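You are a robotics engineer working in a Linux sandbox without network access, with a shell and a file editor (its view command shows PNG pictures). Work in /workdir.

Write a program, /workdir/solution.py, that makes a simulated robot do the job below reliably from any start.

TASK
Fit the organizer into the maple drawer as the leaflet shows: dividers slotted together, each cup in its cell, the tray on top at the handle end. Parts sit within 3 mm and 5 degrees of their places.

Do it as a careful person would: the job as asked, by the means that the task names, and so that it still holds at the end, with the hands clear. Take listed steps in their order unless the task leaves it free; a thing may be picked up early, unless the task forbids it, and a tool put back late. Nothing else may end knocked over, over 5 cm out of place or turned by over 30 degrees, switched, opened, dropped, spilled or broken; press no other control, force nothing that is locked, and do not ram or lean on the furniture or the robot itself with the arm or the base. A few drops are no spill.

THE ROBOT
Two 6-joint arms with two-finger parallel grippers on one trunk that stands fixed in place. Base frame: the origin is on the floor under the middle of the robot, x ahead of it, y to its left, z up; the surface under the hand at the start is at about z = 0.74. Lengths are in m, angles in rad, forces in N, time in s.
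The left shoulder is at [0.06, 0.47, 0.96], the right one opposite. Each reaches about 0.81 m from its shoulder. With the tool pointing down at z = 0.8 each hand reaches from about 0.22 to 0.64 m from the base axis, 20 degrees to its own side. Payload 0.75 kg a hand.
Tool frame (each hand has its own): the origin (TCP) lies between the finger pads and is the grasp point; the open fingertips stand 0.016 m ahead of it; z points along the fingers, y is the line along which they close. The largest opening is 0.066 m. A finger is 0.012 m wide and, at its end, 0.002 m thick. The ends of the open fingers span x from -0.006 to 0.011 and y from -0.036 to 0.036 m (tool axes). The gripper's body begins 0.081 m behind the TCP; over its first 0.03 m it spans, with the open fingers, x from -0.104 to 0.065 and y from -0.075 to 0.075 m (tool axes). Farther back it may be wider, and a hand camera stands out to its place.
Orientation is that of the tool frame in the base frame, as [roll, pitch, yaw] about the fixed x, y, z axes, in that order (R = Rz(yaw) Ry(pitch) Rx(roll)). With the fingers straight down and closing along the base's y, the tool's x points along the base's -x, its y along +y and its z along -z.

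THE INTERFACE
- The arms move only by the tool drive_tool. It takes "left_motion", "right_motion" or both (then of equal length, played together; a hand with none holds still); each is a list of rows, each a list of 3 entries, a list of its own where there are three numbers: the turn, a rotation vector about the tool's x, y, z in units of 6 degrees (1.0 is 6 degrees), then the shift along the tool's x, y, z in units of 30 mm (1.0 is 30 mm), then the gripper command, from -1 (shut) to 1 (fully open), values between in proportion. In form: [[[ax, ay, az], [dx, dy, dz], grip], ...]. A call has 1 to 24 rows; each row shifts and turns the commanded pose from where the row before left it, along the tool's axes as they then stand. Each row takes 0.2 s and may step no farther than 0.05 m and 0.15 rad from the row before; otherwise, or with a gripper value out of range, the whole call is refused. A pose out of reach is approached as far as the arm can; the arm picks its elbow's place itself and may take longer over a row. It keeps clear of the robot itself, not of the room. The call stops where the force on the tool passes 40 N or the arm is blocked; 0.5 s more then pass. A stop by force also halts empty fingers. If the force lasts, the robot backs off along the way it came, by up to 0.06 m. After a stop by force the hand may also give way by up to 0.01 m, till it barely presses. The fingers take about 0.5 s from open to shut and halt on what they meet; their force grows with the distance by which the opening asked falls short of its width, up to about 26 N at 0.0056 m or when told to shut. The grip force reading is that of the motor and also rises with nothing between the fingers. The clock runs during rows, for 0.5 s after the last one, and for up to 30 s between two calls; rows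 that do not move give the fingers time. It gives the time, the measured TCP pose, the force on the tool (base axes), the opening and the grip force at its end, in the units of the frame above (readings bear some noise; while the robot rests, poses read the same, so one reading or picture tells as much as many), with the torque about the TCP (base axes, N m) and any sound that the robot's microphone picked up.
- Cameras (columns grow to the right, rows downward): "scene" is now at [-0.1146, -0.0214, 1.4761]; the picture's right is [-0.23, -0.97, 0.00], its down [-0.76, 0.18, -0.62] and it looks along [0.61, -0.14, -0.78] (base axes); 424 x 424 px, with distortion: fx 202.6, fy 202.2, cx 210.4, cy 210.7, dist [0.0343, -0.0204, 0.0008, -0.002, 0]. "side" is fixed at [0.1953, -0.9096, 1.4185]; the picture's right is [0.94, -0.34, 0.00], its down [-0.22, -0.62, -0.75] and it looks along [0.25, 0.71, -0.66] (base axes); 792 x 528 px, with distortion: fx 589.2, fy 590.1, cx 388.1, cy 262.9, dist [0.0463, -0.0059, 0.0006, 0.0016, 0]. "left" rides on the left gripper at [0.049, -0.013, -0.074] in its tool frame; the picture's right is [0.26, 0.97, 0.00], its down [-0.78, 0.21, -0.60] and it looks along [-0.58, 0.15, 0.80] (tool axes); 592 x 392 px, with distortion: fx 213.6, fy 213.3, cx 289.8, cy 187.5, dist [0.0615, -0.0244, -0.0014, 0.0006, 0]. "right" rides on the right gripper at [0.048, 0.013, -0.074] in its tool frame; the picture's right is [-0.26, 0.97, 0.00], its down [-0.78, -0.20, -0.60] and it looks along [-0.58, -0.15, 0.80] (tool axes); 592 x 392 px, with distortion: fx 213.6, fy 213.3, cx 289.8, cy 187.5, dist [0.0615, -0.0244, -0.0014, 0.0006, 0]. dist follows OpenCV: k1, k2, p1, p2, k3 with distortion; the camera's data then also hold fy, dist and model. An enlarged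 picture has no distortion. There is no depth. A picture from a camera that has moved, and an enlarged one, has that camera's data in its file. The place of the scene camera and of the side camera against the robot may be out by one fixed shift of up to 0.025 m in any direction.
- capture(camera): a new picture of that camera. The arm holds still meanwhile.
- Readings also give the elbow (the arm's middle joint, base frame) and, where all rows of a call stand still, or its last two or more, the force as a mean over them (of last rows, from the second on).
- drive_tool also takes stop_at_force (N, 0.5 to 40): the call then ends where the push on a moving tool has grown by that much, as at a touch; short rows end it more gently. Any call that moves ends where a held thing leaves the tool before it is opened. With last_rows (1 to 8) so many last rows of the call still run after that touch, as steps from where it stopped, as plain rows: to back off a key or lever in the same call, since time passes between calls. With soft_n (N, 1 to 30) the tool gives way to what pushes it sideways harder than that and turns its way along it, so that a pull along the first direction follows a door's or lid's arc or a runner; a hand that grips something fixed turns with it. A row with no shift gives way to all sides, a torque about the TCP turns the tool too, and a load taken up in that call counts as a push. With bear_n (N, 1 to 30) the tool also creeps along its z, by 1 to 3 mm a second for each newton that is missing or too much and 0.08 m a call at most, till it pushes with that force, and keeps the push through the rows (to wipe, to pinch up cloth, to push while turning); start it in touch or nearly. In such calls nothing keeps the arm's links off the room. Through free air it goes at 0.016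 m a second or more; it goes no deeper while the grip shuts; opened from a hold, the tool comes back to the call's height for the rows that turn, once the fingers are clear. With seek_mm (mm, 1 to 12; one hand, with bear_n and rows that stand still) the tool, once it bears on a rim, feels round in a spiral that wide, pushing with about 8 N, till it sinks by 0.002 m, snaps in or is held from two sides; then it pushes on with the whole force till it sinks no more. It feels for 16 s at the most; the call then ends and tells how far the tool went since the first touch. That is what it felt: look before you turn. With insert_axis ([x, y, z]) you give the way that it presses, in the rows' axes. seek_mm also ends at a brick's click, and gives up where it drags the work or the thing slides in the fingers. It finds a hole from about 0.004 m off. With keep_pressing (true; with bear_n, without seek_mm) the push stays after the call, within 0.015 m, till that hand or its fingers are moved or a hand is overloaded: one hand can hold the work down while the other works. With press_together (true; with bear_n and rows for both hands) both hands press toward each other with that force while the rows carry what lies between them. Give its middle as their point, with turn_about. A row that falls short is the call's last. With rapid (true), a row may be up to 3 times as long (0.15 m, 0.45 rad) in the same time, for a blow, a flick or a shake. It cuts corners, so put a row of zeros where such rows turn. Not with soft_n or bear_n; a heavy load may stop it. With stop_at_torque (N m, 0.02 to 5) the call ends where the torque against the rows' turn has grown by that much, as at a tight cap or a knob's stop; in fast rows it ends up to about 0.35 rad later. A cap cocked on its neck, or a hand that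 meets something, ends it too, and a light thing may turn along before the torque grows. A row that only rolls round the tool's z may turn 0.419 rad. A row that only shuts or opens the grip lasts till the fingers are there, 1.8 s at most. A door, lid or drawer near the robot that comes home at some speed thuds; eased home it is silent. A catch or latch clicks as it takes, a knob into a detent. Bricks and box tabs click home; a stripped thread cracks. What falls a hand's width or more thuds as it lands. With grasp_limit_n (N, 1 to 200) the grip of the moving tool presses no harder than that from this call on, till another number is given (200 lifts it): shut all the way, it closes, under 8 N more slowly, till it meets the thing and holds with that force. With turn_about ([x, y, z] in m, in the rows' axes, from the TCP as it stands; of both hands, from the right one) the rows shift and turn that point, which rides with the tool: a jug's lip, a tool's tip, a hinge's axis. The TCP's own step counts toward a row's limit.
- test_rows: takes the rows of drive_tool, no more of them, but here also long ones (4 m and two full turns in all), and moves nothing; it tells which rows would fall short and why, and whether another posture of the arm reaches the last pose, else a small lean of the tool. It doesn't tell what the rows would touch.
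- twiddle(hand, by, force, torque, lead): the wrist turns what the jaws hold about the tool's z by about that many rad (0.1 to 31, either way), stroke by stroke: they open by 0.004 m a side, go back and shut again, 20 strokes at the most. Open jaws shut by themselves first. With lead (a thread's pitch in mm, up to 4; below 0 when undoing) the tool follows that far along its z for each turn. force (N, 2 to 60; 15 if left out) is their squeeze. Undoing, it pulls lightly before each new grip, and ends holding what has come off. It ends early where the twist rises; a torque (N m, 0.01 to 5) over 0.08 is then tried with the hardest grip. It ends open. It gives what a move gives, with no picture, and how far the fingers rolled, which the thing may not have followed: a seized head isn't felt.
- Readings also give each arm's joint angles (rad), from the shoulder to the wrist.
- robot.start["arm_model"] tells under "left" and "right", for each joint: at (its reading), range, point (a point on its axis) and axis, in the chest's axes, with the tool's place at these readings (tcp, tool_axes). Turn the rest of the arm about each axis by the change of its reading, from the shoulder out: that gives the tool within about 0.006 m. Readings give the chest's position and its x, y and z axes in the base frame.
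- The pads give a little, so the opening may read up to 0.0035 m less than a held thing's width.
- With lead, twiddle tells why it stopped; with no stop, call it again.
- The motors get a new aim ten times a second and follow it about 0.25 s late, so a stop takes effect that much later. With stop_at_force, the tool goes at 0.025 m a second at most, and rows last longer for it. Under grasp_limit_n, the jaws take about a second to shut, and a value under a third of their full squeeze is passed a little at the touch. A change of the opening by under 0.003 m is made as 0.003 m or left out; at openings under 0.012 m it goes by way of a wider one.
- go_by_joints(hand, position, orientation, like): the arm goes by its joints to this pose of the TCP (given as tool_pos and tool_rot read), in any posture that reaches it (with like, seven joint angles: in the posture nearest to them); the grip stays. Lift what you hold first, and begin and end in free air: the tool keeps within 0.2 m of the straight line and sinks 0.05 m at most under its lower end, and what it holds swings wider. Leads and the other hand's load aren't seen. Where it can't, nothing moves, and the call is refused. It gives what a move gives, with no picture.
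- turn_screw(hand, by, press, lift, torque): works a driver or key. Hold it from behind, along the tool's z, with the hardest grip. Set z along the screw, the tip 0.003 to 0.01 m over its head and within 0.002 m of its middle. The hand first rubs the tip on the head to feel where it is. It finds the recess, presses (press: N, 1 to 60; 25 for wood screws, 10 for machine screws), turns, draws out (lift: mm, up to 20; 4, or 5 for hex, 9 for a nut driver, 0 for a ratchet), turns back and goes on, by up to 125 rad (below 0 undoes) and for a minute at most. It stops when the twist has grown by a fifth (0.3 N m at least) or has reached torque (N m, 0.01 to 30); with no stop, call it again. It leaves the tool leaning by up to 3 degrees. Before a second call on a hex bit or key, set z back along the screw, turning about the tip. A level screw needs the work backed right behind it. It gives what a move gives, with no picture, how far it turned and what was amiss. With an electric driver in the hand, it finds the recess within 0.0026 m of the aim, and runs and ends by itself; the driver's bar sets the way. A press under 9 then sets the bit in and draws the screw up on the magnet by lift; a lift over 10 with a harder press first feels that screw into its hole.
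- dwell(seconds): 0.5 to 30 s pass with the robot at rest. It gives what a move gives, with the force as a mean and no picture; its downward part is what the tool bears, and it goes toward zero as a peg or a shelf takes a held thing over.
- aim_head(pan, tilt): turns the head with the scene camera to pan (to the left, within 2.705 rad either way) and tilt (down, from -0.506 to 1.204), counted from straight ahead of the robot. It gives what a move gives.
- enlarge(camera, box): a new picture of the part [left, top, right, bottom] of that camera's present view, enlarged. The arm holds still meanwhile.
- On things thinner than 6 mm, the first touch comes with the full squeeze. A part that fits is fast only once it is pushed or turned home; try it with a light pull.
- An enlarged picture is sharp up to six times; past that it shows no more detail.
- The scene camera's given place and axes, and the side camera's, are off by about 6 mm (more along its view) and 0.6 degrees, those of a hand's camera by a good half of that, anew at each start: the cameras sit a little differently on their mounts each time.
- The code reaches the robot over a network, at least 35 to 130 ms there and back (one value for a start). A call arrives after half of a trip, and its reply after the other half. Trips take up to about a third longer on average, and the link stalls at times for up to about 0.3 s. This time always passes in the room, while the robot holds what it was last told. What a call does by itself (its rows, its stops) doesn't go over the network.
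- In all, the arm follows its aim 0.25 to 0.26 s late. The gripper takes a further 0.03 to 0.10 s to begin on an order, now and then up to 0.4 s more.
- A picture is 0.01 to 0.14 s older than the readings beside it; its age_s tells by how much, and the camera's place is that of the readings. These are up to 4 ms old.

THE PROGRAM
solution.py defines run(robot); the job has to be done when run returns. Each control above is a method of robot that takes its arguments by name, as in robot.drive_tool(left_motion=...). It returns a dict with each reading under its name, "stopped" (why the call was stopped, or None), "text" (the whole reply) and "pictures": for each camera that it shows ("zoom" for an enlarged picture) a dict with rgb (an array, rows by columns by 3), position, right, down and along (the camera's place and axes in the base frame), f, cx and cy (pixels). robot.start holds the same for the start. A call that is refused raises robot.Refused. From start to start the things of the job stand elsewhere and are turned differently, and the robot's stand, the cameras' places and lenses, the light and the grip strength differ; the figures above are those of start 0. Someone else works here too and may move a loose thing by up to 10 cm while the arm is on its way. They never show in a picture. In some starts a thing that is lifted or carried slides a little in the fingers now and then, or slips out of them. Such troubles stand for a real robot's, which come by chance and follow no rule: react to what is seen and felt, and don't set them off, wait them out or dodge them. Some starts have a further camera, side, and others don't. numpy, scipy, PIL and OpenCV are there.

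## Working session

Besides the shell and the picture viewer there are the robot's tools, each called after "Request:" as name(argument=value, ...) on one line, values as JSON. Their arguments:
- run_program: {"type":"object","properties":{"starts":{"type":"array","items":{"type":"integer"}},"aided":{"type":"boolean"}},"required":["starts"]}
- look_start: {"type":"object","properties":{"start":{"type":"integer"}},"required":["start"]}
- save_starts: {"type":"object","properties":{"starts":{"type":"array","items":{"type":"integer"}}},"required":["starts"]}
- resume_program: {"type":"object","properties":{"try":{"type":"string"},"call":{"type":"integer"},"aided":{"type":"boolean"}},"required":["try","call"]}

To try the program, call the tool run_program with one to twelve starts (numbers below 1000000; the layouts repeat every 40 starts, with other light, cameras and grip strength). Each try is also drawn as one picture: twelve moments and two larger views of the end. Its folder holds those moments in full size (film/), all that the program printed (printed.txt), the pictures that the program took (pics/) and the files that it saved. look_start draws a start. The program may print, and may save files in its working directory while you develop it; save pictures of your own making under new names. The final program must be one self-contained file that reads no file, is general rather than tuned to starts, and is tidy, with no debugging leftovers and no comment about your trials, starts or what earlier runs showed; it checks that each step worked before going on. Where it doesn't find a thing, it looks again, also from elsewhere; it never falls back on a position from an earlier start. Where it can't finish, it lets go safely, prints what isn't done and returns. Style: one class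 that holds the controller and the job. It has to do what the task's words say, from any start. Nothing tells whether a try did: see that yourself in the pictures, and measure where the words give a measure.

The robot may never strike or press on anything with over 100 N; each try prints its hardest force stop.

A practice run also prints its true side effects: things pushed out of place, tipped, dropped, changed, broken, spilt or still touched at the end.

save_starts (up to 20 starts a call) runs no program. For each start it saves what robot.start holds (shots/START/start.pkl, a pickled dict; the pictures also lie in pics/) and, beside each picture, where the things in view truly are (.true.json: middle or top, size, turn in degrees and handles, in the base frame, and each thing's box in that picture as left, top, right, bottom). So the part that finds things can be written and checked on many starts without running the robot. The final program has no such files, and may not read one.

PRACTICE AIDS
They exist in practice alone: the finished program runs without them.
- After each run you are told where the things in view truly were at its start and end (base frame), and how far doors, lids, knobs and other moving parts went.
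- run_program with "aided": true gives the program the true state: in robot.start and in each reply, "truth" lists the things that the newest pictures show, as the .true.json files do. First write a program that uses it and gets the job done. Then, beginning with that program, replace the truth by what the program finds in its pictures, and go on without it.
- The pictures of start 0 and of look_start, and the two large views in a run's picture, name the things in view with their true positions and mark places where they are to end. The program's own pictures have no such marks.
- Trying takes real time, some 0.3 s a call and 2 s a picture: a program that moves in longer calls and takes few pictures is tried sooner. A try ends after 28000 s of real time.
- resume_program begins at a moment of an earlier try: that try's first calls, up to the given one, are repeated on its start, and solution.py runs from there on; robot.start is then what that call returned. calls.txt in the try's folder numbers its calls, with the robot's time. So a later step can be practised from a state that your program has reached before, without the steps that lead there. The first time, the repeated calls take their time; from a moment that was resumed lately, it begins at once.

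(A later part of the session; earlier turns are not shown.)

```bash
cd /workdir; cat src/d_robot.py
```

```text
# ---------------------------------------------------------------- the robot at work

# A joint stops short of its aim, and droops, by about this much (rad); the second row is per metre of reach.
FRICTION = np.array([[5.0, 2.0, 7.5, 2.3, 2.0, 6.5], [0, 27.0, 0, 0, 0, 0]]) * 1e-3
DROOP = np.array([[0, 0, 6.0, 0, 0, 0], [0, 50.0, 0, 0, 0, 0]]) * 1e-3
JOINT_ERROR = np.array([0.03, 0.025, 0.035, 0.06, 0.05, 0.04])
PLAY = spread(0.4, 0.17)
EMPTY = 1.2 * MM
BACK_OFF = frame((0, 0, -0.06))
CARRY = 0.125  # heights over the table
LINER_TOP = 0.048
HAND_OVER_COST, RELAY_COST = 3.0, 5.0
DRAG = frame((-0.033, 0, 0))
TRIES = 8
WATCH_FROM = {"left": (0.34, 0.32, 1.10), "right": (0.34, -0.46, 1.10)}
TABLE_MIDDLE = (0.5, -0.08, TABLE_Z)


class Fitter:
    """Estimates where everything is, drives the arms, and does the job.

    A step that doesn't work out raises RuntimeError; `work` then tries again from what it sees."""

    def __init__(self, robot):
        self.robot = robot
        start = robot.start
        self.lens = start["pictures"]
        self.kind = {"drawer": "drawer", "rack": "rack", **{name: kind for name, (kind, _) in PLAN.items()}}
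        self.grasps = {kind: make_grasps(kind) for kind in SHAPES if kind != "rack"}
        self.chain = {hand: make_chain(start["arm_model"][hand], np.array(start["chest position"])) for hand in HANDS}
        self.angles, self.width, self.grip, self.aim, self.trim, self.doubt = {}, {}, {}, {}, {}, {}
        self.opening = dict.fromkeys(HANDS, FULL_OPENING)
        self.note(start)
        nodes = ["scene camera", *self.kind] + [hand + part for hand in HANDS for part in ("", " joints", " camera")]
        self.slot = {name: slice(6 * k, 6 * k + 6) for k, name in enumerate(nodes)}
        self.covariance = np.zeros((6 * len(nodes),) * 2)
        self.parent, self.local, self.slack, self.mount = {}, {}, {}, {}
        for hand in HANDS:
            self.slack[hand], self.trim[hand], self.doubt[hand] = np.zeros(6), np.zeros((2, 6)), np.eye(18) * 0.003 ** 2
            self.reckon_aim(hand)
            self.mount[hand] = inv(forward(self.chain[hand], self.angles[hand])) @ camera_pose(self.lens[hand])
            self.set(hand, hand + " joints", self.pose(hand + " joints"), PLAY)
            self.set(hand + " camera", hand, self.pose(hand) @ self.mount[hand], spread(2.5, 0.25))
            self.covariance[self.slot[hand + " joints"], self.slot[hand + " joints"]] = np.diag(JOINT_ERROR ** 2)
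        self.lost = {"drawer", "rack", "white cup", "blue cup", "tray"}
        for name in self.lost:
            self.set(name, None, frame(TABLE_MIDDLE), np.zeros(6))
        for name, slot in zip(PLAN, (21, 63, -63, -21)):
            self.set(name, "rack", self.pose("rack") @ flat(0, slot * MM, 6 * MM), spread([2, 0.4, 0.2], [1.2, 0.1, 0.3]))
        self.keep_out = [block((-1, 2), (-2, 2), (0, TABLE_Z - 2 * MM)), block((-1, 0.185), (-2, 2), (0, 0.84))]
        self.eyes, self.focus, self.attempt, self.dragged = ["scene"], TABLE_MIDDLE, 0, False

    # ------------------------------------------------------------ the estimate: a tree of poses

    def pose(self, name):
        if name is None:
            return np.eye(4)
        if name.endswith(" joints"):
            hand = name.split()[0]
            return forward(self.chain[hand], self.angles[hand] + self.slack[hand])
        return self.pose(self.parent[name]) @ self.local[name]

    def influence(self, name):
        """How the errors of the state move a node, as twists about the base frame's origin."""
        if name is None:
            return np.zeros((6, len(self.covariance)))
        result = self.influence(self.parent.get(name))
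        if name.endswith(" joints"):
            hand = name.split()[0]
            result[:, self.slot[name]] = screws(self.chain[hand], self.angles[hand] + self.slack[hand])
        else:
            result[:, self.slot[name]] = adjoint(self.pose(name))
        return result

    def set(self, name, parent, pose, deviations, about=None):
        """Starts a node afresh at a pose, riding on a parent."""
        self.parent[name], self.local[name] = parent, inv(self.pose(parent)) @ pose
        self.covariance[self.slot[name]] = self.covariance[:, self.slot[name]] = 0
        self.loosen(name, deviations, about)

    def loosen(self, name, deviations, about=None):
        """Allows that a node has moved, along and about the axes of the given pose or its own."""
        root = np.diag(deviations) if about is None else adjoint(inv(self.pose(name)) @ about) * deviations
        self.covariance[self.slot[name], self.slot[name]] += root @ root.T

    def correct(self, change):
        for name, slot in self.slot.items():
            if name in self.local:
                self.local[name] = self.local[name] @ nudge(np.eye(4), change[slot])
            elif name.endswith(" joints"):
                self.slack[name.split()[0]] += change[slot]

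    def estimate(self):
        return deepcopy({key: vars(self)[key] for key in ("parent", "local", "slack", "covariance")})

    def restore(self, estimate):
        vars(self).update(deepcopy(estimate))

    def forget(self, name):
        self.set(name, None, self.pose(name), np.zeros(6))
        self.lost.add(name)

    def known(self, *but):
        return [name for name in self.kind if name not in but and not {name, self.parent[name]} & self.lost]

    def riders(self, parent):
        return [name for name in PLAN if self.parent[name] == parent]

    def bodies(self, names):
        return [(SHAPES[self.kind[name]], self.pose(name)) for name in names]

    def corners(self, *names):
        return np.vstack([apply(pose, shape.corners) for shape, pose in self.bodies(names)])

    # ------------------------------------------------------------ looking

    def whole_view(self, camera):
        lens = self.lens[camera]
        return Record(pose=self.pose(camera + " camera"), f=lens["f"], centre=np.array([lens["cx"], lens["cy"]]),
                      size=np.array(lens["rgb"].shape[1::-1]))

    def shoot(self, camera, box=None):
        """A picture, or an enlarged part of one."""
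        if box is None:
            picture = self.robot.capture(camera=camera)["pictures"][camera]
        else:
            picture = self.robot.enlarge(camera=camera, box=np.round(box).astype(int).tolist())["pictures"]["zoom"]
        if camera in HANDS:
            self.angles[camera] = inverse(self.chain[camera], camera_pose(picture) @ inv(self.mount[camera]))
        return picture

    def close_ups(self, points):
        """Pictures enlarged to the given points, from every camera that faces them."""
        pictures = {}
        for camera in self.eyes:
            whole = self.whole_view(camera)
            pixels = project(whole, points)[0].clip(0, whole.size)
            if np.ptp(pixels, axis=0).min() > 4:
                half = np.clip(((np.ptp(pixels, axis=0) + 12) / whole.size).max(), 1 / 6, 1) * whole.size / 2
                middle = np.clip((pixels.min(0) + pixels.max(0)) / 2, half, whole.size - half)
                pictures[camera] = self.shoot(camera, np.r_[middle - half, middle + half])
        return pictures

    def panorama(self):
        """The whole work area, enlarged."""
        whole = self.whole_view("scene")
        middles = project(whole, [(0.5, y, TABLE_Z + 0.02) for y in (0.3, -0.08, -0.45)])[0].round().clip(64, whole.size - 64)
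        return stitch([self.shoot("scene", np.r_[middle - 64, middle + 64]) for middle in middles])

    def view(self, camera, picture):
        """The picture, seen from where the camera truly is, with the robot's own parts struck out."""
        view = make_view(picture)
        view.pose = self.pose(camera + " camera")
        ball = 0.045 * np.vstack([np.eye(3), -np.eye(3)])
        for hand in HANDS:
            pieces = [apply(self.pose(hand), piece) for piece in gripper(hand, self.width[hand])]
            if hand == camera:
                pieces = pieces[:2 * len(FINGER)]
            else:
                pieces += [(limb[:, None] + ball).reshape(-1, 3) for limb in np.split(limbs(self.chain[hand], self.angles[hand]), 2)]
            for piece in pieces:
                pixels, depth = project(view, piece)
                if (depth > 0.008).any():
                    hull = cv2.convexHull(pixels[depth > 0.008].clip(-9000, 9000).astype(np.int32))
                    cv2.fillConvexPoly(view.free, hull, 0)
                    cv2.polylines(view.free, [hull], True, 0, 1 + int(2 * MM * view.f / max(depth.max(), 0.1)))
        return view

    def measure(self, views, names, reach):
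        """Corrects the estimate by the views of some cameras, and gives the match."""
        for last in (False, False, True):
            for camera, view in views.items():
                view.pose = self.pose(camera + " camera")
            slope = np.vstack([adjoint(frame(-self.pose(name)[:3, 3])) @ (self.influence(name) - self.influence(camera + " camera"))
                               for camera in views for name in names])
            values, vectors = np.linalg.eigh(slope @ self.covariance @ slope.T)
            gain = self.covariance @ slope.T @ vectors[:, values > 1e-10] / np.sqrt(values[values > 1e-10])
            root = (slope @ gain).reshape(len(views), len(names), 6, -1)
            found = fit(list(views.values()), self.bodies([*names, *self.known(*names)]), root, reach)
            if found is None:
                return Record(merit=0, share=np.zeros(root.shape[:2]), count=np.zeros(root.shape[:2]))
            self.correct(gain @ found.state)
            if last or np.abs(root @ found.state / spread(12, 1.5)).max() < 1:
                self.covariance -= gain @ (np.eye(gain.shape[1]) - np.linalg.inv(found.information)) @ gain.T
                self.covariance = (self.covariance + self.covariance.T) / 2
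                return found
            reach = 3

    def weigh(self, pictures, names, guesses, reach=40):
        """Tries guesses about the first of these things on pictures, and keeps the first that no later one clearly beats.

        Gives for each thing the share of its edges that the pictures show."""
        views = {camera: self.view(camera, picture) for camera, picture in pictures.items()}
        start, best = self.estimate(), None
        for jostled in (False, True):
            for guess in guesses:
                self.restore(start)
                guess()
                if jostled:
                    self.loosen("drawer", spread([6, 6, 0], [0, 0, 1.5]))
                    for hand in HANDS:
                        self.loosen(hand, spread(2, 0.7))
                found = self.measure(views, names, reach)
                if best is None or found.merit > best.merit + 0.01 * abs(best.merit) + 5:
                    best, best.estimate = found, self.estimate()
            if "drawer" in self.lost or not ((best.share < SURE) & (best.count > 50) & (np.array(names) == "drawer")).any():
                break
        self.restore(best.estimate)
        if self.kind[names[0]] in DIVIDERS:
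            self.orient(names[0], views)
        weights = np.minimum(best.count, 50)
        return dict(zip(names, (best.share * weights).sum(0) / (weights.sum(0) + 2)))

    def orient(self, name, views):
        """A divider's outline is the same either way round and either way up; only its slots tell which it is."""
        poses, votes = self.pose(name) @ HALF_TURNS, np.array([4.0, 0, 0, 0])
        for camera, view in views.items():
            view.pose = self.pose(camera + " camera")
            votes += [slots_shown(view, (SHAPES[self.kind[name]], pose), self.bodies(self.known(name))) for pose in poses]
        if votes.argmax():
            self.set(name, self.parent[name], poses[votes.argmax()], spread(3, 2))
            if name not in self.lost:
                raise RuntimeError(f"the {name} is the other way round")

    def look(self, names, guesses):
        return self.weigh(self.close_ups(self.corners(*names)), names, guesses)

    # ------------------------------------------------------------ moving

    def note(self, reply):
        for hand in HANDS:
            turn = Rotation.from_euler("xyz", reply[hand + "_tool_rot"]).as_matrix()
            self.angles[hand] = inverse(self.chain[hand], frame(reply[hand + "_tool_pos"], turn))
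            self.width[hand] = reply[hand + "_grip_width"]

    def joints(self, hand, poses):
        """The joint readings at which the tool is truly at these poses."""
        return inverse(self.chain[hand], poses @ inv(self.local[hand])) - self.slack[hand]

    def command(self, hand, postures, ways):
        """The poses to command so that joints which come these ways (-1 to 1) stop in these postures."""
        points = limbs(self.chain[hand], postures)
        reach = np.linalg.norm(points[..., -1, :2] - points[..., 0, :2], axis=-1, keepdims=True)
        droop, friction = (table[0] + reach * table[1] + trim for table, trim in zip((DROOP, FRICTION), self.trim[hand]))
        return forward(self.chain[hand], postures - droop + ways * np.maximum(friction, 0))

    def reckon_aim(self, hand):
        """Takes the commanded pose, which no reading gives, to be about where the arm rests."""
        self.aim[hand] = self.command(hand, self.angles[hand], 0)
        root = adjoint(frame(self.aim[hand][:3, 3])) * spread(6, 1)
        self.doubt[hand][:6] = self.doubt[hand][:, :6] = 0
        self.doubt[hand][:6, :6] = root @ root.T

    def learn(self, hand, goal, way, travel):
        """Corrects the reckoned aim, the droop and the friction by how far from its goal the arm has stopped."""
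        doubt = self.doubt[hand]
        doubt += np.diag(np.repeat([0, 0.003, 0.0012], 6) ** 2) * (0.05 + min(travel / 0.5, 1))
        slope = np.c_[np.linalg.pinv(screws(self.chain[hand], goal)), np.eye(6), -np.diag(way)]
        noise = np.diag((0.0025 + 0.02 * (1 - np.abs(way))) ** 2)
        gain = doubt @ slope.T @ np.linalg.inv(slope @ doubt @ slope.T + noise)
        change = (gain @ (self.angles[hand] - goal)).reshape(3, 6)
        doubt -= gain @ slope @ doubt
        self.aim[hand] = nudge(np.eye(4), change[0]) @ self.aim[hand]
        self.trim[hand] += change[1:]

    def drive(self, hand, aims):
        """Plays commanded poses as rows."""
        rows, before = [], self.angles[hand]
        for aim in aims:
            step = offset(np.eye(4), inv(self.aim[hand]) @ aim)
            count = int(max(np.linalg.norm(step[:3]) / 0.045, np.linalg.norm(step[3:]) / 0.14)) + 1
            for k in range(count):
                shift = rot(-step[3:] * k / count) @ step[:3] / count
                rows.append([(step[3:] / count / (6 * DEG)).tolist(), (shift / 0.03).tolist(), 2 * self.opening[hand] / FULL_OPENING - 1])
            self.aim[hand] = aim
        for first in range(0, len(rows), 24):
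            reply = self.robot.drive_tool(**{hand + "_motion": rows[first:first + 24]})
            self.note(reply)
            trouble = reply["stopped"] or ("out of reach" in reply["text"] and "the arm fell short")
            if trouble:
                self.reckon_aim(hand)
                break
        # The part of the arm's error that the joint offsets don't explain changes as the arm moves.
        kept, slot = np.exp(-0.03 - np.abs(self.angles[hand] - before).max() / 0.3), self.slot[hand]
        self.local[hand] = nudge(np.eye(4), kept * offset(np.eye(4), self.local[hand]))
        self.covariance[slot] *= kept
        self.covariance[:, slot] *= kept
        self.loosen(hand, PLAY * np.sqrt(1 - kept ** 2))
        for name in PLAN:
            if self.parent[name] in HANDS and self.width[self.parent[name]] < self.grip[self.parent[name]].width / 3:
                self.forget(name)
                trouble = "it slipped out of the fingers"
        if trouble:
            raise RuntimeError(trouble)

    def follow(self, hand, postures, free=True):
        """Leads the joints through postures, one to a row; learns from the result if nothing is touched."""
        steps = np.diff(np.vstack([self.angles[hand], postures]), axis=0)
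        travel = np.abs(steps).max(1, keepdims=True) + 1e-9
        ways = np.clip(steps / travel * travel.sum() / 1.2e-3, -1, 1)
        aims = self.command(hand, postures, ways)
        self.drive(hand, [*aims, aims[-1], aims[-1]])
        if free:
            moved = np.abs(steps[-3:].sum(0)) > 1.2e-3
            self.learn(hand, postures[-1], ways[-1] * moved, travel.sum())
        else:
            self.loosen("drawer", spread([1.2, 1.2, 0], [0, 0, 0.3]))

    def move(self, hand, goal, speed=0.07, free=True):
        """Takes the tool straight to a pose."""
        start = self.pose(hand)
        twist = offset(start, goal)
        count = int(max(np.linalg.norm(twist[:3]), 0.2 * np.linalg.norm(twist[3:])) / speed / 0.2) + 2
        self.follow(hand, self.joints(hand, np.array([nudge(start, twist * share) for share in eased(count)])), free)

    def steer(self, hand, goal, points, tolerance, tries=5):
        """Moves till points that ride with the tool are within a tolerance (mm, level and upright) of where the goal has them."""
        points = apply(inv(self.pose(hand)), points)
        for _ in range(tries):
            miss = (apply(goal, points) - apply(self.pose(hand), points)) / MM
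            if np.linalg.norm(miss / np.repeat(tolerance, (2, 1)), axis=1).max() < 1:
                break
            self.move(hand, goal)

    def jaws(self, hand, opening):
        if opening != self.opening[hand]:
            self.opening[hand] = opening
            self.drive(hand, [self.aim[hand]] * 2)

    def obstacles(self, *but):
        return self.keep_out + self.bodies(self.known(*but))

    def cloud(self, hand):
        """Points on the gripper and on what it holds, in the tool's frame."""
        parts = [apply(self.local[name], SHAPES[self.kind[name]].points[::8]) for name in self.riders(hand)]
        return np.vstack([gripper_points(hand, self.width[hand])[0], *parts])

    def clearance(self, hand, postures):
        """The least distance of the arm from everything else in each posture, up to 3 cm."""
        other = PARTNER[hand]
        points = apply(forward(self.chain[hand], postures + self.slack[hand]), self.cloud(hand))
        gap = distance(points, self.obstacles(*self.riders(hand))).min(-1)
        for theirs, room in ((apply(self.pose(other), self.cloud(other)), 0.0), (limbs(self.chain[other], self.angles[other]), 0.06)):
            tree = cKDTree(theirs)
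            for mine, own in ((points, 0.0), (limbs(self.chain[hand], postures), 0.06)):
                gap = np.minimum(gap, tree.query(mine, distance_upper_bound=0.03 + room + own)[0].min(-1) - room - own)
        return gap

    def travel(self, hand, goal):
        """Goes to a posture by a way that keeps clear of everything."""
        start, chain, shares = self.angles[hand], self.chain[hand], np.linspace(0, 1, 25)
        ends = self.clearance(hand, np.array([start, goal]))
        need = np.minimum(0.025, np.interp(shares, [0, 0.15, 0.85, 1], [ends[0] - MM, 0.025, 0.025, ends[1] - MM]))
        random = np.random.default_rng(0)
        middle = forward(chain, (start + goal) / 2)
        bends = [(start + goal) / 2]
        bends += [inverse(chain, nudge(middle, np.r_[-0.3 * rise, 0, rise, 0, 0, 0] + random.normal(size=6) * spread(400, 60) * rise))
                  for rise in np.linspace(0.03, 0.25, 60)]
        best = -np.inf, None
        for bend in bends:
            path = curve(start, bend, goal, shares)
            if np.isfinite(strain(chain, path[3:-3])).all():
                best = max(best, ((self.clearance(hand, path) - need).min(), bend), key=lambda entry: entry[0])
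                if best[0] >= 0:
                    break
        if best[0] < -0.018:
            raise RuntimeError("no free way for the arm")
        length = np.abs(np.diff(curve(start, best[1], goal, shares), axis=0) * [1.3, 1.3, 1.3, 1, 1, 0.7]).max(1).sum()
        self.follow(hand, curve(start, best[1], goal, eased(int(length / (0.085 if self.riders(hand) else 0.11)) + 3)))

    def retire(self, hand):
        """Takes a hand away from the work, to where its camera watches the point of interest."""
        rolls = np.linspace(-1.5, 1.5, 7)
        poses = np.array([pointing(WATCH_FROM[hand], self.focus, roll) for roll in rolls]) @ frame(axes=rot([0, 0.22, 0]))
        postures = inverse(self.chain[hand], poses)
        posture = postures[np.argmin(strain(self.chain[hand], postures) + 0.1 * rolls ** 2)]
        if np.abs(self.angles[hand] - posture).max() > 0.12:
            if self.riders(hand):
                self.lift(hand)
            elif self.pose(hand)[2, 3] < TABLE_Z + CARRY or self.clearance(hand, self.angles[hand][None])[0] < 0.02:
                self.move(hand, self.pose(hand) @ BACK_OFF)
            self.travel(hand, posture)
        if not self.riders(hand):
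            self.jaws(hand, FULL_OPENING)

    def attend(self, point, hands=HANDS):
        self.focus = point
        for hand in hands:
            self.retire(hand)

    def lift(self, hand):
        """Raises what a hand holds clear of everything on the table."""
        rise = TABLE_Z + CARRY - self.corners(*self.riders(hand))[:, 2].min()
        if rise > 0.01:
            self.move(hand, lifted(self.pose(hand), rise))
```

```bash
cd /workdir; sed -n 1,260p src/e_job.py
```

```text
    # ------------------------------------------------------------ finding the things

    def sightings(self, name, view):
        """Bunches of poses at which a lost thing may be, the likeliest first, each with whether it has fallen."""
        kind, last = self.kind[name], self.pose(name)
        group = [(shape, inv(last) @ pose) for shape, pose in self.bodies([name, *self.riders(name)])]
        handled = name in PLAN and not np.allclose(last, frame(TABLE_MIDDLE))
        if handled:
            below = flat(*last[:2, 3], TABLE_Z + 3 * MM, np.arctan2(last[1, 0], last[0, 0]))
            yield [self.nearest_place(name) if np.linalg.norm(self.miss(name)[:2]) < 0.05 else below], False
        for fallen in (False, True) if handled or name in PLAN and self.attempt else (False,):
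            above = overhead(view, self.bodies(self.known(*STANDS) if fallen else self.known()), SHAPES[kind].material[0])
            area, found = STANDS.get(kind, WORK_AREA), []
            if handled:
                area = (last[:2, 3:] + np.array([-0.085, 0.085]) * (self.attempt + 1)).clip(area[:, :1], area[:, 1:])
            for attitude in attitudes(kind, fallen):
                turns = np.arange(0, 360 / (1 if fallen else SYMMETRY[kind]), 10 if "cup" in name else 3) * DEG
                placed = [(shape, attitude @ pose) for shape, pose in group]
                found += [(score, pose @ attitude) for score, pose in scan(above, placed, area, turns)]
            for poses in spots(found):
                yield poses, fallen

    def locate(self, name, view):
        """Searches a view for a lost thing, and takes the likeliest places under a closer look with every camera."""
        names, shape, best = [name, *self.riders(name)], SHAPES[self.kind[name]], (FOUND, None)
        for poses, fallen in self.sightings(name, view):
            self.attend(poses[0][:3, 3])
            before, guesses, points = self.estimate(), [], []
            for pose, rise in product(poses, (0.0, 0.05) if fallen else (0.0,)):
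                ray = view.pose[:3, 3] - pose[:3, 3]
                pose = frame(ray * rise / ray[2]) @ pose
                middle = apply(pose, shape.corners).mean(0)
                doubt = spread([5, 5, 25 if fallen else 5], 12 if fallen else 6), pointing(middle, middle - ray)
                guesses.append(partial(self.set, name, None, pose, *([spread([25, 25, 0.3], [0.05, 0.05, 3])] if name in STANDS else doubt)))
                points.append(apply(pose @ inv(self.pose(name)), self.corners(*names)))
            share = self.weigh(self.close_ups(np.vstack(points)), names, guesses, 40 if fallen else 14)[name]
            if self.corners(name)[:, 2].min() > TABLE_Z - 6 * MM:
                if share > (FOUND if name in STANDS else SURE):
                    self.lost.remove(name)
                    return
                best = max(best, (share, self.pose(name)), key=lambda entry: entry[0])
            self.restore(before)
        if best[1] is not None:
            self.set(name, None, best[1], spread(3, 3))
            self.lost.remove(name)

    def survey(self, *wanted):
        """Looks for the lost things; for the wanted ones also with the hands' cameras."""
        for camera in self.eyes:
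            if self.lost & set(wanted):
                self.attend(np.mean([self.pose(name)[:3, 3] for name in self.lost & set(wanted)], 0))
                view = self.view(camera, self.panorama() if camera == "scene" else self.shoot(camera))
                for name in self.kind:
                    if name in self.lost and (name in wanted or camera == "scene" and len(self.eyes) > 1):
                        self.locate(name, view)
        if self.lost & set(wanted):
            raise RuntimeError("no sight of the " + " or the ".join(self.lost & set(wanted)))

    def calibrate(self, hand):
        """Looks at the drawer from several postures, which shows the errors of the joints and of the camera."""
        side, centre = 1 if hand == "left" else -1, self.pose("drawer")[:3, 3]
        stay = partial(self.loosen, "drawer", np.zeros(6))
        self.attend(centre)
        shares = [self.weigh({hand: self.shoot(hand)}, ["drawer"], [stay])["drawer"]]
        for x, y, z, roll in ((0.34, 0.28, 1.04, 1.7), (0.50, 0.22, 1.04, 0.0), (0.45, 0.04, 1.0, 0.9), (0.32, 0.05, 1.0, -2.0)):
            posture = self.joints(hand, pointing((x, side * y - 0.06, z), centre))
            posture[5] = -side * roll
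            if np.isfinite(strain(self.chain[hand], posture)):
                self.travel(hand, posture)
                shares.append(self.weigh({hand: self.shoot(hand)}, ["drawer"], [stay])["drawer"])
        self.retire(hand)
        if sorted(shares)[1] < FOUND:
            self.forget("drawer")
            raise RuntimeError("the hand's camera doesn't see the drawer where it should")
        self.eyes.append(hand)

    def prepare(self):
        """Finds the drawer, and sets the cameras right by it."""
        if self.eyes == ["scene"]:
            self.robot.aim_head(pan=-0.12 + 0.2 * np.sin(2 * self.attempt), tilt=0.85)
            self.set("scene camera", None, camera_pose(self.shoot("scene")), spread(15, 0.5))
        self.survey("drawer")
        if self.eyes == ["scene"]:
            behind = self.corners("drawer")
            self.keep_out[2:] = [block((behind[:, 0].max() + 0.07, 2), behind[:, 1].mean() + np.array([-0.3, 0.3]), (0, 1.02))]
        for hand in HANDS:
            if hand not in self.eyes:
                self.calibrate(hand)

    # ------------------------------------------------------------ planning

    def rate(self, name, hand, pose, grasps, spare=0.0):
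        """What each grasp would cost this hand with the part at this pose."""
        tools = pose @ grasps.pose
        stops = np.array([tools, tools @ BACK_OFF, lifted(tools, TABLE_Z + CARRY - pose[2, 3])])
        cost = strain(self.chain[hand], self.joints(hand, stops)).mean(0)
        for opening in set(grasps.opening):
            chosen = np.isfinite(cost) & (grasps.opening == opening)
            points, room = gripper_points(hand, opening)
            gap = (distance(apply(tools[chosen], points), self.obstacles(name), 0.014) - room).min(1) + spare
            cost[chosen] += np.where(gap > 0, (np.maximum(6 * MM - gap, 0) / (4 * MM)) ** 2, np.inf)
        return cost

    def puts(self, name, hand, grasps, spare=0.0):
        """For each grasp, the cost of the best way to put the part in, and the pose at which it is let go."""
        kind, place = PLAN[name]
        places, costs = [], []
        # Where the hand can't go all the way, the part is let slide down the rest.
        for short, extra in ((0, 0), (0.022, 8))[:1 if kind == "tray" else 2]:
            if np.min(costs, initial=np.inf) > extra - 4:
                places += alike(kind, lifted(place, short))
                costs += [self.rate(name, hand, self.pose("drawer") @ pose, grasps, spare) + extra for pose in places[len(costs):]]
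        return np.min(costs, 0) + grasps.cost, np.array(places)[np.argmin(costs, 0)]

    def meeting(self, name, holds):
        """The easiest pose in the air at which both hands can hold the part ({hand: tool in the part's frame})."""
        left, right = (apply(holds[hand] @ inv(self.chain[hand].tool), self.chain[hand].points[4]) for hand in HANDS)
        across = Rotation.align_vectors([[0, 1, 0]], [left - right])[0].as_matrix()
        turns = Rotation.from_euler("yxz", list(product(range(0, 360, 15), (-20, 0, 20), (-40, -20, 0, 20, 40))), degrees=True)
        poses = np.array([frame(-turn @ (left + right) / 2, turn) for turn in turns.as_matrix() @ across])
        places = np.array([frame(place) for place in product((0.3, 0.38), (-0.08, 0, 0.08), (1.05, 1.12, 1.19))])
        poses = (places[:, None] @ poses).reshape(-1, 4, 4)
        corners = apply(poses, SHAPES[self.kind[name]].corners)
        poses = poses[(corners[..., 2].min(1) > TABLE_Z + CARRY + 0.03) & (np.abs(corners[..., 0] - 0.4).max(1) < 0.18)]
        cost = 5 * (poses[:, 2, 3] - TABLE_Z - CARRY)
        for hand, hold in holds.items():
            cost += strain(self.chain[hand], self.joints(hand, np.array([poses @ hold, poses @ hold @ BACK_OFF]))).mean(0)
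            cost += 1 + (poses @ hold)[:, 2, 2]
        return (cost.min(), poses[cost.argmin()]) if len(cost) else (np.inf, None)

    def exchange(self, name, giver, firsts, first_costs, second_costs, best):
        """The cheapest hand-over from one of the giver's grasps to one of the other hand's, if it beats the best plan so far."""
        hand, seconds = PARTNER[giver], self.grasps[self.kind[name]]
        if first_costs.min() + second_costs.min() + HAND_OVER_COST >= best.cost:
            return best
        mine = cheapest(first_costs, 400, best.cost - HAND_OVER_COST - second_costs.min())
        theirs = cheapest(second_costs, 60 if len(mine) > 1 and "cup" not in name else 400, best.cost - HAND_OVER_COST - first_costs.min())
        costs = crowding(hand, pick(seconds, theirs), pick(firsts, mine)) + second_costs[theirs, None] + first_costs[mine]
        pairs = [(row[j] + HAND_OVER_COST, mine[j], k) for k, row in zip(theirs, costs) for j in cheapest(row, 3)]
        for cost, j, k in sorted(pairs)[:12]:
            if cost < best.cost:
                more, pose = self.meeting(name, {giver: firsts.pose[j], hand: seconds.pose[k]})
                if cost + 0.5 * more < best.cost:
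                    best = Record(cost=cost + 0.5 * more, hand=giver, grasp=pick(firsts, j), second=pick(seconds, k), meeting=pose)
        return best

    def plan(self, name):
        """Chooses the hand and grasp that take a part to its place, with hand-overs on the way if that is better."""
        grasps, holder = self.grasps[self.kind[name]], self.parent[name]
        if holder in HANDS:
            starts = {holder: (self.holding(holder), np.zeros(1))}
        else:
            # Each new attempt favours other grasps.
            whim = np.random.default_rng(self.attempt).exponential(2 * self.attempt, len(grasps.cost))
            starts = {hand: (grasps, self.rate(name, hand, self.pose(name), grasps) + whim) for hand in HANDS}
        best, puts = Record(cost=np.inf), cache(lambda hand: self.puts(name, hand, grasps))

        def onward(hand, hand_overs):
            """The cost from each grasp of this hand to the end, with so many hand-overs still to come."""
            if not hand_overs:
                return puts(hand)[0]
            later = onward(PARTNER[hand], hand_overs - 1)
            few = cheapest(later, 12)
            costs = crowding(PARTNER[hand], pick(grasps, few), grasps) + later[few, None]
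            return costs.min(0, initial=np.inf) + grasps.cost + 3 * HAND_OVER_COST

        for hand, (own, picks) in starts.items():
            costs, places = self.puts(name, hand, own, 2 * MM) if hand == holder else puts(hand)
            k = np.argmin(picks + costs)
            if picks[k] + costs[k] < best.cost:
                best = Record(cost=picks[k] + costs[k], hand=hand, grasp=pick(own, k), place=places[k], meeting=None)
            k = np.argmin(picks + own.cost)
            if holder is None and "cup" in name and picks[k] + own.cost[k] + costs.min() + RELAY_COST < best.cost:
                best = Record(cost=picks[k] + own.cost[k] + costs.min() + RELAY_COST, hand=hand, grasp=pick(own, k), relay=True)
        for more, (giver, (own, picks)) in product(range(3), starts.items()):
            picks = picks + 0.5 * own.cost + 2 * (giver == holder)
            if picks.min() + HAND_OVER_COST * (1 + 3 * more) < best.cost:
                best = self.exchange(name, giver, own, picks, onward(PARTNER[giver], more), best)
        if not np.isfinite(best.cost):
            if holder in HANDS:
                self.set_down(name)
            if self.parent[name] is None:
                self.forget(name)
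            raise RuntimeError("no way to carry it")
        return best

    # ------------------------------------------------------------ handling

    def holding(self, hand):
        """The grasp that a hand has, as it truly turned out."""
        hold = inv(self.local[self.riders(hand)[0]])
        return Record(pose=hold[None], opening=np.array([self.grip[hand].opening]), cost=np.zeros(1))

    def slip(self, name, doubt, slide=0.0, swing=0.0):
        """Supposes that a part has slid along its length and swung between the fingers, give or take `doubt` (mm)."""
        pads = self.pose(self.parent[name]) @ frame(FINGERTIP / 2)
        pose = pads @ frame(axes=rot([0, swing, 0])) @ inv(pads) @ self.pose(name) @ frame(np.eye(3)[int(name == "tray")] * slide)
        self.local[name] = inv(self.pose(self.parent[name])) @ pose
        self.loosen(name, spread([doubt, 0.15, doubt], [0.3, 1.2 * doubt, 0.2]), pads)

    def confirm(self, name):
        """Makes sure that a part is still where it is taken to be, or else follows it. Gives how far it has moved."""
        parent, before = self.parent[name], self.pose(name)
        if parent in HANDS:
            self.watch(name)
        else:
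            names = [parent, *self.riders(parent)] if parent else [name]
            moves = spread([15, 15, 4], [3, 3, 7]) if names[0] in PLAN else spread([15, 15, 0], [0, 0, 7])
            axes = frame(self.pose(names[0])[:3, 3])
            shares = self.look(names, [partial(self.loosen, names[0], share * moves, axes) for share in (0.02, 1)])
            self.require(shares, {name: FAINT, names[0]: CONFIRMED})
        return offset(before, self.pose(name))

    def require(self, shares, least):
        """Gives up a thing of which the pictures show too little."""
        for name in sorted(least, key=least.get, reverse=True):
            if shares[name] < least[name]:
                self.forget(name)
                raise RuntimeError(f"the {name} isn't where it was")

    def grasp(self, name, hand, grasp):
        """Closes a hand on a part, wherever that is."""
        self.jaws(hand, grasp.opening)
        self.travel(hand, self.joints(hand, self.pose(name) @ grasp.pose @ BACK_OFF))
        for back, tolerance in ((0.03, (2, 4)), (0.0, (1.3, 2.5)), (0.0, (2, 4))):
            if np.linalg.norm(self.confirm(name) / spread(12, 10)) > 1:
                raise RuntimeError("it has moved")
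            self.steer(hand, self.pose(name) @ grasp.pose @ frame((0, 0, -back)), apply(self.pose(hand), FINGERTIP[None]), tolerance, 3)
        self.jaws(hand, 0.0)
        if self.width[hand] < EMPTY or abs(self.width[hand] - grasp.width) > 4 * MM:
            self.jaws(hand, grasp.opening)
            if self.parent[name] is None:
                self.forget(name)
            raise RuntimeError("the fingers didn't close on it")
        # The fingers bring the part to their middle and square it up.
        seen = offset(np.eye(4), inv(self.pose(hand)) @ self.pose(name) @ grasp.pose) * [1, 0, 1, 0, 1, 0]
        pose = self.pose(hand) @ nudge(np.eye(4), seen) @ inv(grasp.pose)
        self.set(name, hand, pose, spread([1, 0.5, 1], [1.8, 1.5, 1]), self.pose(hand) @ frame(FINGERTIP))
        self.grip[hand] = grasp

    def hand_over(self, name, plan):
        giver = plan.hand
        self.travel(giver, self.joints(giver, plan.meeting @ inv(self.local[name])))
        self.watch(name)
        self.grasp(name, PARTNER[giver], plan.second)
        self.jaws(giver, self.grip[giver].opening)
        self.retire(giver)

    def watch(self, name, *others):
        """Measures how a part lies in the hand."""
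        names = [name, *others]
        pictures = self.close_ups(self.corners(*names))
        shares = self.weigh(pictures, names, [partial(self.slip, name, doubt) for doubt in (1.5, 10)])
        if min(shares.values()) < CONFIRMED:
            before = self.estimate()
            guesses = [partial(self.slip, name, 8, slide, swing) for slide in (0, -0.03, 0.03) for swing in (0, -0.4, 0.4, -0.8, 0.8)]
            wide = self.weigh(pictures, names, guesses)
            if min(wide.values()) > FOUND:
                return
```

```bash
cd /workdir; sed -n 260,500p src/e_job.py; cat dev/t40.py; cat dev/lib.py; cat dev/ed.py
```

```text
                return
            self.restore(before)
        self.require(shares, dict.fromkeys(others, CONFIRMED))
        if shares[name] < FAINT:
            raise RuntimeError("it isn't seen in the hand")

    def foot(self, name):
        """The height in the drawer of the highest corner of a part's underside."""
        return apply(inv(self.pose("drawer")), self.corners(name)[::2])[:, 2].max()

    def tool(self, name, place, height, twist=np.zeros(6)):
        """The tool's pose that has a held part over its place at this height, nudged by a twist in the drawer's axes."""
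        return self.pose("drawer") @ nudge(lifted(place, height - place[2, 3]), twist) @ inv(self.local[name])

    def enter(self, name, place, height):
        """Takes a part that just fits between two walls past their tops: one end first, and that against its wall."""
        hand, ends = self.parent[name], SHAPES[self.kind[name]].corners.max()
        lead = np.array([-1.0, 0, 0] if self.kind[name] == "long" else [0, 1.0, 0])
        pitch = np.cross(UP, lead) * 0.008 / ends
        self.steer(hand, self.tool(name, place, 0.088, np.r_[-0.005 * lead, pitch]), self.corners(name), (2, 3), 3)
        self.move(hand, self.tool(name, place, 0.069, np.r_[-0.005 * lead, pitch]))
        for level, shift, tilt in ((0.069, 0.003, 1), (height, 0.003, 0), (height, 0, 0)):
            self.move(hand, self.tool(name, place, level, np.r_[shift * lead, tilt * pitch]), 0.04, free=False)

    def put(self, name, place):
        """Lowers a held part into its place. Where it catches on the walls or the liner, it is raised and aimed anew."""
        hand, cup = self.parent[name], "cup" in name
        heights = np.maximum((CARRY, LINER_TOP + 0.009, LINER_TOP - 0.012), place[2, 3])[:2 if name == "tray" else 3]
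        self.attend(apply(self.pose("drawer"), place[:3, 3] + 0.06 * UP), [PARTNER[hand]])
        self.travel(hand, self.joints(hand, self.tool(name, place, CARRY)))
        self.watch(name, "drawer")
        stage, misses = 0, 0
        while stage < len(heights) - 1:
            if np.isinf(self.rate(name, hand, self.pose("drawer") @ place, self.holding(hand), 3 * MM)[0]):
                raise RuntimeError("it has turned too far in the fingers")
            aside = np.r_[place[:3, 1], 0, 0, 0] * (0, 0, 1.5 * MM, -1.5 * MM)[misses]
            if stage or cup:
                self.steer(hand, self.tool(name, place, heights[stage], aside), self.corners(name), (1.2 if cup else 0.9, 3), 6)
                self.move(hand, self.tool(name, place, heights[stage + 1], aside), 0.04, free=not stage)
            else:
                self.enter(name, place, heights[1])
            self.watch(name, "drawer")
            if self.foot(name) < heights[stage + 1] + 0.007:
                stage += 1
                continue
            misses += 1
            if misses > 3:
                raise RuntimeError("it keeps catching")
            self.move(hand, self.tool(name, place, heights[stage]), free=False)
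            self.watch(name, "drawer")
        with suppress(RuntimeError):
            (self.slide_down if self.kind[name] in DIVIDERS else self.centre)(name, place)
        if self.parent[name] == hand:
            self.let_go(name, "drawer")

    def slide_down(self, name, place):
        """Lowers a divider in its slots, step by step; where it binds, it goes no further."""
        for height in place[2, 3] + np.array([20, 10, 0]) * MM:
            if height < self.foot(name) - 2 * MM:
                self.move(self.parent[name], self.tool(name, place, height), 0.03, free=False)
                self.watch(name, "drawer")
                if self.foot(name) > height + 5 * MM:
                    break

    def centre(self, name, place):
        """Brings a cup or the tray just over the middle of its place."""
        hand = self.parent[name]
        for height in place[2, 3] + np.array([8, 1.5, 1.5]) * MM:
            if self.foot(name) > height + 4 * MM:
                self.move(hand, self.tool(name, place, height), 0.03, free=False)
            self.watch(name, "drawer")
            if self.foot(name) > height + 8 * MM:
                break
            self.steer(hand, self.tool(name, place, height), self.corners(name), (0.9, 2), 8)

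    def let_go(self, name, parent):
        hand = self.parent[name]
        self.set(name, parent, self.pose(name), spread(1.5, 1.5))
        self.jaws(hand, self.grip[hand].opening)
        self.retire(hand)

    def press(self, name):
        """Presses a divider that sticks in its slots down at its higher end."""
        pose = self.pose(name)
        touches = make_touches(self.kind[name], np.sign(pose[2, 0]))
        costs = {hand: self.rate(name, hand, pose, touches) + touches.cost for hand in HANDS}
        hand = min(HANDS, key=lambda hand: costs[hand].min())
        if not np.isfinite(costs[hand].min()):
            raise RuntimeError("no way to press it down")
        goal, depth = pose @ touches.pose[costs[hand].argmin()], self.foot(name) - PLAN[name][1][2, 3]
        self.jaws(hand, 0.0)
        self.travel(hand, self.joints(hand, lifted(goal, 0.05)))
        self.steer(hand, lifted(goal, 0.008), apply(self.pose(hand), FINGERTIP[None]), (1, 3))
        with suppress(RuntimeError):
            self.move(hand, lifted(goal, -depth - 0.012), 0.02, free=False)
        self.move(hand, lifted(goal, 0.03))
        self.retire(hand)

    def drag(self):
        """Draws the drawer a little nearer by the wall that faces the robot, if there is room for that."""
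        self.attend(self.pose("drawer")[:3, 3])
        self.confirm("drawer")
        pose, grasps = self.pose("drawer"), self.grasps["drawer"]
        inside = "drawer", *self.riders("drawer")
        room = distance(apply(DRAG @ pose, SHAPES["drawer"].points[::8]) + 0.004 * UP, self.obstacles(*inside)).min()
        x, y, _ = ((pose @ grasps.pose)[:, :3, 3] - self.corners("drawer").mean(0)).T
        costs = {hand: self.rate("drawer", hand, pose, grasps) + (y / 0.03) ** 2 + 20 * x + grasps.cost for hand in HANDS}
        hand = min(HANDS, key=lambda hand: costs[hand].min())
        if room > 5 * MM and np.isfinite(costs[hand].min()):
            self.grasp("drawer", hand, pick(grasps, costs[hand].argmin()))
            with suppress(RuntimeError):
                self.move(hand, DRAG @ self.pose(hand), 0.03, free=False)
            self.dragged = True
            self.forget("drawer")
            self.jaws(hand, self.grip[hand].opening)
            self.move(hand, self.pose(hand) @ BACK_OFF)
            self.survey("drawer")

    def set_down(self, name):
        """Stands a held part on the nearest free spot of the table."""
        hand, shape = self.parent[name], SHAPES[self.kind[name]]
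        self.lift(hand)
        places = [flat(x, y, TABLE_Z + 3 * MM, yaw * np.pi / 4) for x in (0.38, 0.46, 0.54) for y in np.arange(-0.6, 0.5, 0.05) for yaw in range(8)]
        for place in sorted(places, key=lambda place: np.linalg.norm(offset(self.pose(name), place) / spread(100, 60))):
            free = distance(apply(place, shape.points[::8]) + 0.03 * UP, self.obstacles(name)).min() > 0.02
            if free and self.rate(name, hand, place, self.holding(hand))[0] < 6:
                self.travel(hand, self.joints(hand, lifted(place, CARRY) @ inv(self.local[name])))
                self.move(hand, place @ inv(self.local[name]), 0.05, free=False)
                self.let_go(name, None)
                return

    # ------------------------------------------------------------ the job

    def nearest_place(self, name):
        """Of the poses in which a part looks right, the one that it is nearest to."""
        places = self.pose("drawer") @ alike(*PLAN[name])
        return min(places, key=lambda place: np.linalg.norm(offset(place, self.pose(name))[3:]))

    def miss(self, name):
        return offset(self.nearest_place(name), self.pose(name))

    def over_place(self, name):
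        """Whether a part is in the drawer and true to its place, height apart. A divider's slots see to the last millimetres."""
        miss = self.miss(name)
        return (self.parent[name] == "drawer" and abs(miss[5]) < 4 * DEG
                and np.linalg.norm(miss[:2]) < (7 if self.kind[name] in DIVIDERS else 2.4) * MM)

    def seated(self, name):
        return self.over_place(name) and self.miss(name)[2] < 2 * MM and self.foot(name) < PLAN[name][1][2, 3] + 5 * MM

    def stuck(self, name):
        """Whether a divider is in its slots, but not down."""
        return self.kind[name] in DIVIDERS and self.over_place(name) and self.foot(name) < LINER_TOP - 3 * MM

    def inspect(self, *names):
        """Measures with every camera how parts sit in the drawer."""
        self.attend(self.corners(*names).mean(0))
        pictures = self.close_ups(self.corners("drawer"))
        for name in names:
            place = self.nearest_place(name)
            play, stuck = spread([2.5, 2.5, 1], [1, 1, 2.5]), spread([4, 4, 12], 5)
            if self.kind[name] in DIVIDERS:
                play, stuck = spread([0.4, 0.4, 1.5], [1, 0.5, 0.15]), spread([1, 0.5, 12], [1.5, 4, 0.2])
            guesses = [partial(self.set, name, "drawer", place, play), partial(self.loosen, name, play),
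                       partial(self.set, name, "drawer", lifted(place, 0.015), stuck)]
            self.require(self.weigh(pictures, [name, "drawer"], guesses), {"drawer": CONFIRMED, name: CONFIRMED})

    def take(self, name):
        """Picks a part up. Where it or its place is at the end of the reach, that is first brought nearer."""
        grasps = self.grasps[self.kind[name]]
        if not self.dragged and all(self.puts(name, hand, grasps)[0].min() > 4 for hand in HANDS):
            self.drag()
        self.attend(self.pose(name)[:3, 3])
        self.confirm(name)
        plan = self.plan(name)
        self.grasp(name, plan.hand, plan.grasp)
        if hasattr(plan, "relay"):
            self.set_down(name)

    def install(self, name):
        """Takes a part from wherever it is to its place."""
        self.survey("drawer", name, self.parent[name])
        if self.parent[name] is None and np.linalg.norm(self.miss(name)[:2]) < 0.01:
            self.set(name, "drawer", self.pose(name), spread(1, 1))
        elif self.stuck(name) and self.attempt % 3:
            self.press(name)
        else:
            for _ in range(2):
                if self.parent[name] not in HANDS:
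                    self.take(name)
            for _ in range(4 * (self.parent[name] in HANDS)):
                self.lift(self.parent[name])
                plan = self.plan(name)
                if plan.meeting is None:
                    self.put(name, plan.place)
                    break
                self.hand_over(name, plan)
        if self.parent[name] == "drawer":
            self.inspect(name)

    def unlocked(self):
        """The parts that can still move; a cross divider that is down locks the long ones under it."""
        return [name for name in PLAN if self.kind[name] != "long" or not self.seated("first cross divider")]

    def undone(self):
        return [name for name in self.unlocked() if not self.seated(name)]

    def work(self):
        tries, checked = Counter(), False
        while not checked:
            name = "drawer" if len(self.eyes) < 3 else next(iter(self.undone()), "last look")
            self.attempt = tries[name]
            tries[name] += 1
            if self.attempt == TRIES:
                break
            try:
                if name == "drawer":
                    self.prepare()
                elif name in PLAN:
                    self.install(name)
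                else:
                    self.survey("drawer")
                    self.inspect(*self.unlocked())
                    checked = not self.undone()
            except (RuntimeError, self.robot.Refused) as trouble:
                print(f"{name}: {trouble}")
                for hand in HANDS:
                    with suppress(RuntimeError):
                        if not self.riders(hand):
                            self.retire(hand)
        for hand in HANDS:
            with suppress(RuntimeError):
                for name in self.riders(hand):
                    self.set_down(name)
                self.retire(hand)
        print("Not done: " + ", ".join(self.undone()) if self.undone() else "Every part is in its place.")


def run(robot):
    Fitter(robot).work()
# replay logged looks with the present estimator: t40.py run [calls...]
from lib import *
def replay(R,sn,show=False):
    f=R.f; vars(f).update(deepcopy(sn['pre'])); pics={c:R.pic(p['call']) for c,p in sn['pictures'].items()}; names=sn['names']
    f.close_ups=lambda p: pics; f.attend=lambda *a: None; log=[]
    def m(v,n,r,f=f):
        x=Fitter.measure(f,v,n,r); log.append((x,v,deepcopy(f.local))); return x
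    f.measure=m; err=''
    for h in HANDS: f.loosen(h,spread(1,.2))
    f.loosen('drawer',spread(.6,.05))
    n=names[0]; t0=time.time()
    try:
        if n in f.lost or len(pics)==1: return None
        if f.parent[n] in HANDS: f.watch(*names)
        elif len(names)==2 and names[1]=='drawer': f.inspect(n)
        else: f.confirm(names[-1])
    except RuntimeError as e: err=str(e)
    dt=time.time()-t0
    best=[l for l in log if hasattr(l[0],'estimate')][-1]
    def rel(): return inv(f.pose('drawer'))@f.pose(n) if len(names)==2 and names[1]=='drawer' else f.pose(n)
    new=rel(); D1=f.pose('drawer'); h1={h:f.pose(h) for h in HANDS}; cur=f.estimate()
    vars(f).update(deepcopy(sn['post'])); old=rel(); D0=f.pose('drawer')
    d=offset(np.eye(4),inv(old)@new)/spread(1,1); dd=offset(D0,D1)/spread(1,1); dh=[np.linalg.norm(offset(f.pose(h),h1[h])[:3])*1e3 for h in HANDS]
    f.restore(cur)
    if show:
        ims=[]
        for k,(c,v) in enumerate(best[1].items()):
            sel=best[0].edges.pair//len(names)==k; ims.append(draw(v,Record(edges=pick(best[0].edges,sel),good=best[0].good[sel]),1.5 if v.rgb.shape[1]<700 else 1))
        H=max(i.shape[0] for i in ims); cv2.imwrite(f'/workdir/v/r{sn["call"]}.jpg',np.hstack([cv2.copyMakeBorder(i,0,H-i.shape[0],0,0,0) for i in ims]))
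    return Record(d=d,dd=dd,dh=dh,dt=dt,err=err,best=best[0],merits=[round(l[0].merit) for l in log],rel=offset(np.eye(4),inv(f.nearest_place(n))@f.pose(n))/spread(1,1) if n in PLAN else None)
def line(sn,r):
    s=lambda x:' '.join(f'{v:.1f}' for v in x)
    return f"{sn['call']} {''.join(w[0] for w in sn['names'][0].split())}+{len(sn['names'])-1} {r.dt:.1f}s {r.merits} sh {' '.join('/'.join(f'{100*x:.0f}' for x in row) for row in r.best.share.T[:2])} d[{s(r.d)}] D[{s(r.dd[[0,1,5]])}] h[{s(r.dh)}] {r.err}"+(f' rel[{s(r.rel)}]' if r.rel is not None and abs(r.rel[:2]).max()<30 else '')
if __name__=='__main__':
    R=Run(sys.argv[1]); want=list(map(int,sys.argv[2:])); seen=set(); T=0; N=0
    for sn in R.snaps:
        if 'names' not in sn or (want and sn['call'] not in want) or (sn['call'],sn['names'][0]) in seen: continue
        seen.add((sn['call'],sn['names'][0]))
        r=replay(R,sn,bool(want))
        if r is None: continue
        T+=r.dt; N+=1
        if want or r.err or np.abs(r.d).max()>1.2 or np.abs(r.dd).max()>1.2 or max(r.dh)>1.5: print(line(sn,r),flush=True)
    print('looks',N,'time',round(T))
import sys,json,glob,pickle,time,os
sys.path.insert(0,'/workdir')
from mos import mosaic
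open('/tmp/sol_lib.py','w').write(''.join(open(_f).read() for _f in sorted(glob.glob('/workdir/src/[a-y]_*.py'))))
exec(compile(open('/tmp/sol_lib.py').read(),'/tmp/sol_lib.py','exec'))
ESTIMATE = ('parent', 'local', 'slack', 'covariance')
np.set_printoptions(suppress=True,linewidth=200,precision=3)
def load(fn):
    p=json.load(open(fn[:-4]+'.json')); p['rgb']=cv2.imread(fn)[...,::-1].copy(); return p
KIND={'maple drawer case':'drawer','long divider':'long','cross divider':'cross','blue organizer cup':'blue','white organizer cup':'white','sliding top tray':'tray','divider board':'rack'}
def tposes(things):
    out=[]
    for t in things:
        k=KIND.get(t['name'])
        if not k: continue
        y=np.radians(t['yaw']+(90 if k=='rack' else 0)); T=flat(*t['centre'][:2],t['centre'][2]-t['size'][2]/2,y)
        if k=='drawer': T=T@frame([.0275,0,0])
        out.append((k,T))
    return out
def truth(s):
    T={}
    for f in glob.glob(f'/workdir/shots/{s%40}/pics/*.true.json'):
        for t in json.load(open(f))['things']: T[(t['name'],tuple(t['centre']))]=t
    o=tposes([T[k] for k in sorted(T)])
    if not any(k=='rack' for k,_ in o):
        d=[T for k,T in o if k in('long','cross')]; R=d[0].copy(); R[:3,3]=np.mean([T[:3,3] for T in d],0); R[2,3]=.74; o.append(('rack',R))
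    return o
def draw(v,r,scale=2):
    im=cv2.resize(v.rgb[...,::-1],None,fx=scale,fy=scale,interpolation=cv2.INTER_CUBIC)
    m=cv2.resize(v.free.astype(np.uint8),None,fx=scale,fy=scale,interpolation=cv2.INTER_NEAREST)
    cs,_=cv2.findContours(m,cv2.RETR_LIST,cv2.CHAIN_APPROX_SIMPLE); cv2.drawContours(im,cs,-1,(255,128,0),1)
    if r is not None:
      for u,n,g in zip(r.edges.pixel,r.edges.normal,r.good):
        t=n[::-1]*[1,-1]; a=(u+.5-2*t)*scale-.5;b=(u+.5+2*t)*scale-.5
        cv2.line(im,tuple((a*16).astype(int).tolist()),tuple((b*16).astype(int).tolist()),(0,255,0) if g else (0,0,255),1,cv2.LINE_AA,4)
    return im
def staged(s):
    """A Fitter with the true layout of a start, arms at rest."""
    st=pickle.load(open(f'/workdir/shots/{s}/start.pkl','rb')); f=Fitter(Record(start=st)); t=dict(truth(s))
    for h in HANDS: f.angles[h]=inverse(f.chain[h], pointing(WATCH_FROM[h], (0.5, -0.08, TABLE_Z)))
    for n in ('drawer','rack','white cup','blue cup','tray'): f.set(n,None,t[f.kind[n]],spread(1,1))
    f.lost=set(); behind=f.corners('drawer')
    f.keep_out[2:] = [block((behind[:, 0].max() + 0.07, 2), behind[:, 1].mean() + np.array([-0.3, 0.3]), (0, 1.02))]
    return f
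def gdesc(g):
    T=g.pose; p=apply(T,FINGERTIP)*1e3
    return f'({p[0]:.0f},{p[1]:.0f} l{np.degrees(np.arcsin(T[0,2]+T[1,2])):.0f} w{g.width*1e3:.0f})'
class Run:
    def __init__(s,d):
        s.d=d='/workdir/runs/'+d; s.L=L=pickle.load(open(d+'/log.pkl','rb')); st=L['start']
        for c,p in st['pictures'].items(): p['rgb']=cv2.imread(f'{d}/pics/000_{c}.png')
        s.f=Fitter(Record(start=st)); s.snaps=L['snaps']
        fs=sorted((f for f in glob.glob(d+'/pics/*.png') if not os.path.basename(f).startswith('000')),key=lambda f:int(os.path.basename(f).split('_')[0]))
        s.files=dict(zip([i+1 for i,l in enumerate(L['log']) if l[2].get('pictures')],fs))
    def pic(s,n):
        p=next(iter(s.L['log'][n-1][2]['pictures'].values())); return dict(p,rgb=cv2.imread(s.files[n])[...,::-1].copy())
    def at(s,call,which='pre'):
        sn=[x for x in s.snaps if x['call']==call and 'names' in x][0]; vars(s.f).update(deepcopy(sn[which]))
        return s.f,{c:s.pic(p['call']) for c,p in sn['pictures'].items()},sn['names']
def sub(fn,a,b,n=1):
    s=open(fn).read(); assert s.count(a)==n,(fn,a,s.count(a)); open(fn,'w').write(s.replace(a,b))
def between(fn,a,b,new):
    s=open(fn).read(); i=s.index(a); j=s.index(b,i); open(fn,'w').write(s[:i]+new+s[j:])
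A,B,W,C,D,J,Z=['/workdir/src/'+x for x in ('a_geom.py','b_vision.py','b_wsearch.py','c_arm.py','d_robot.py','e_job.py','z_dev.py')]
```

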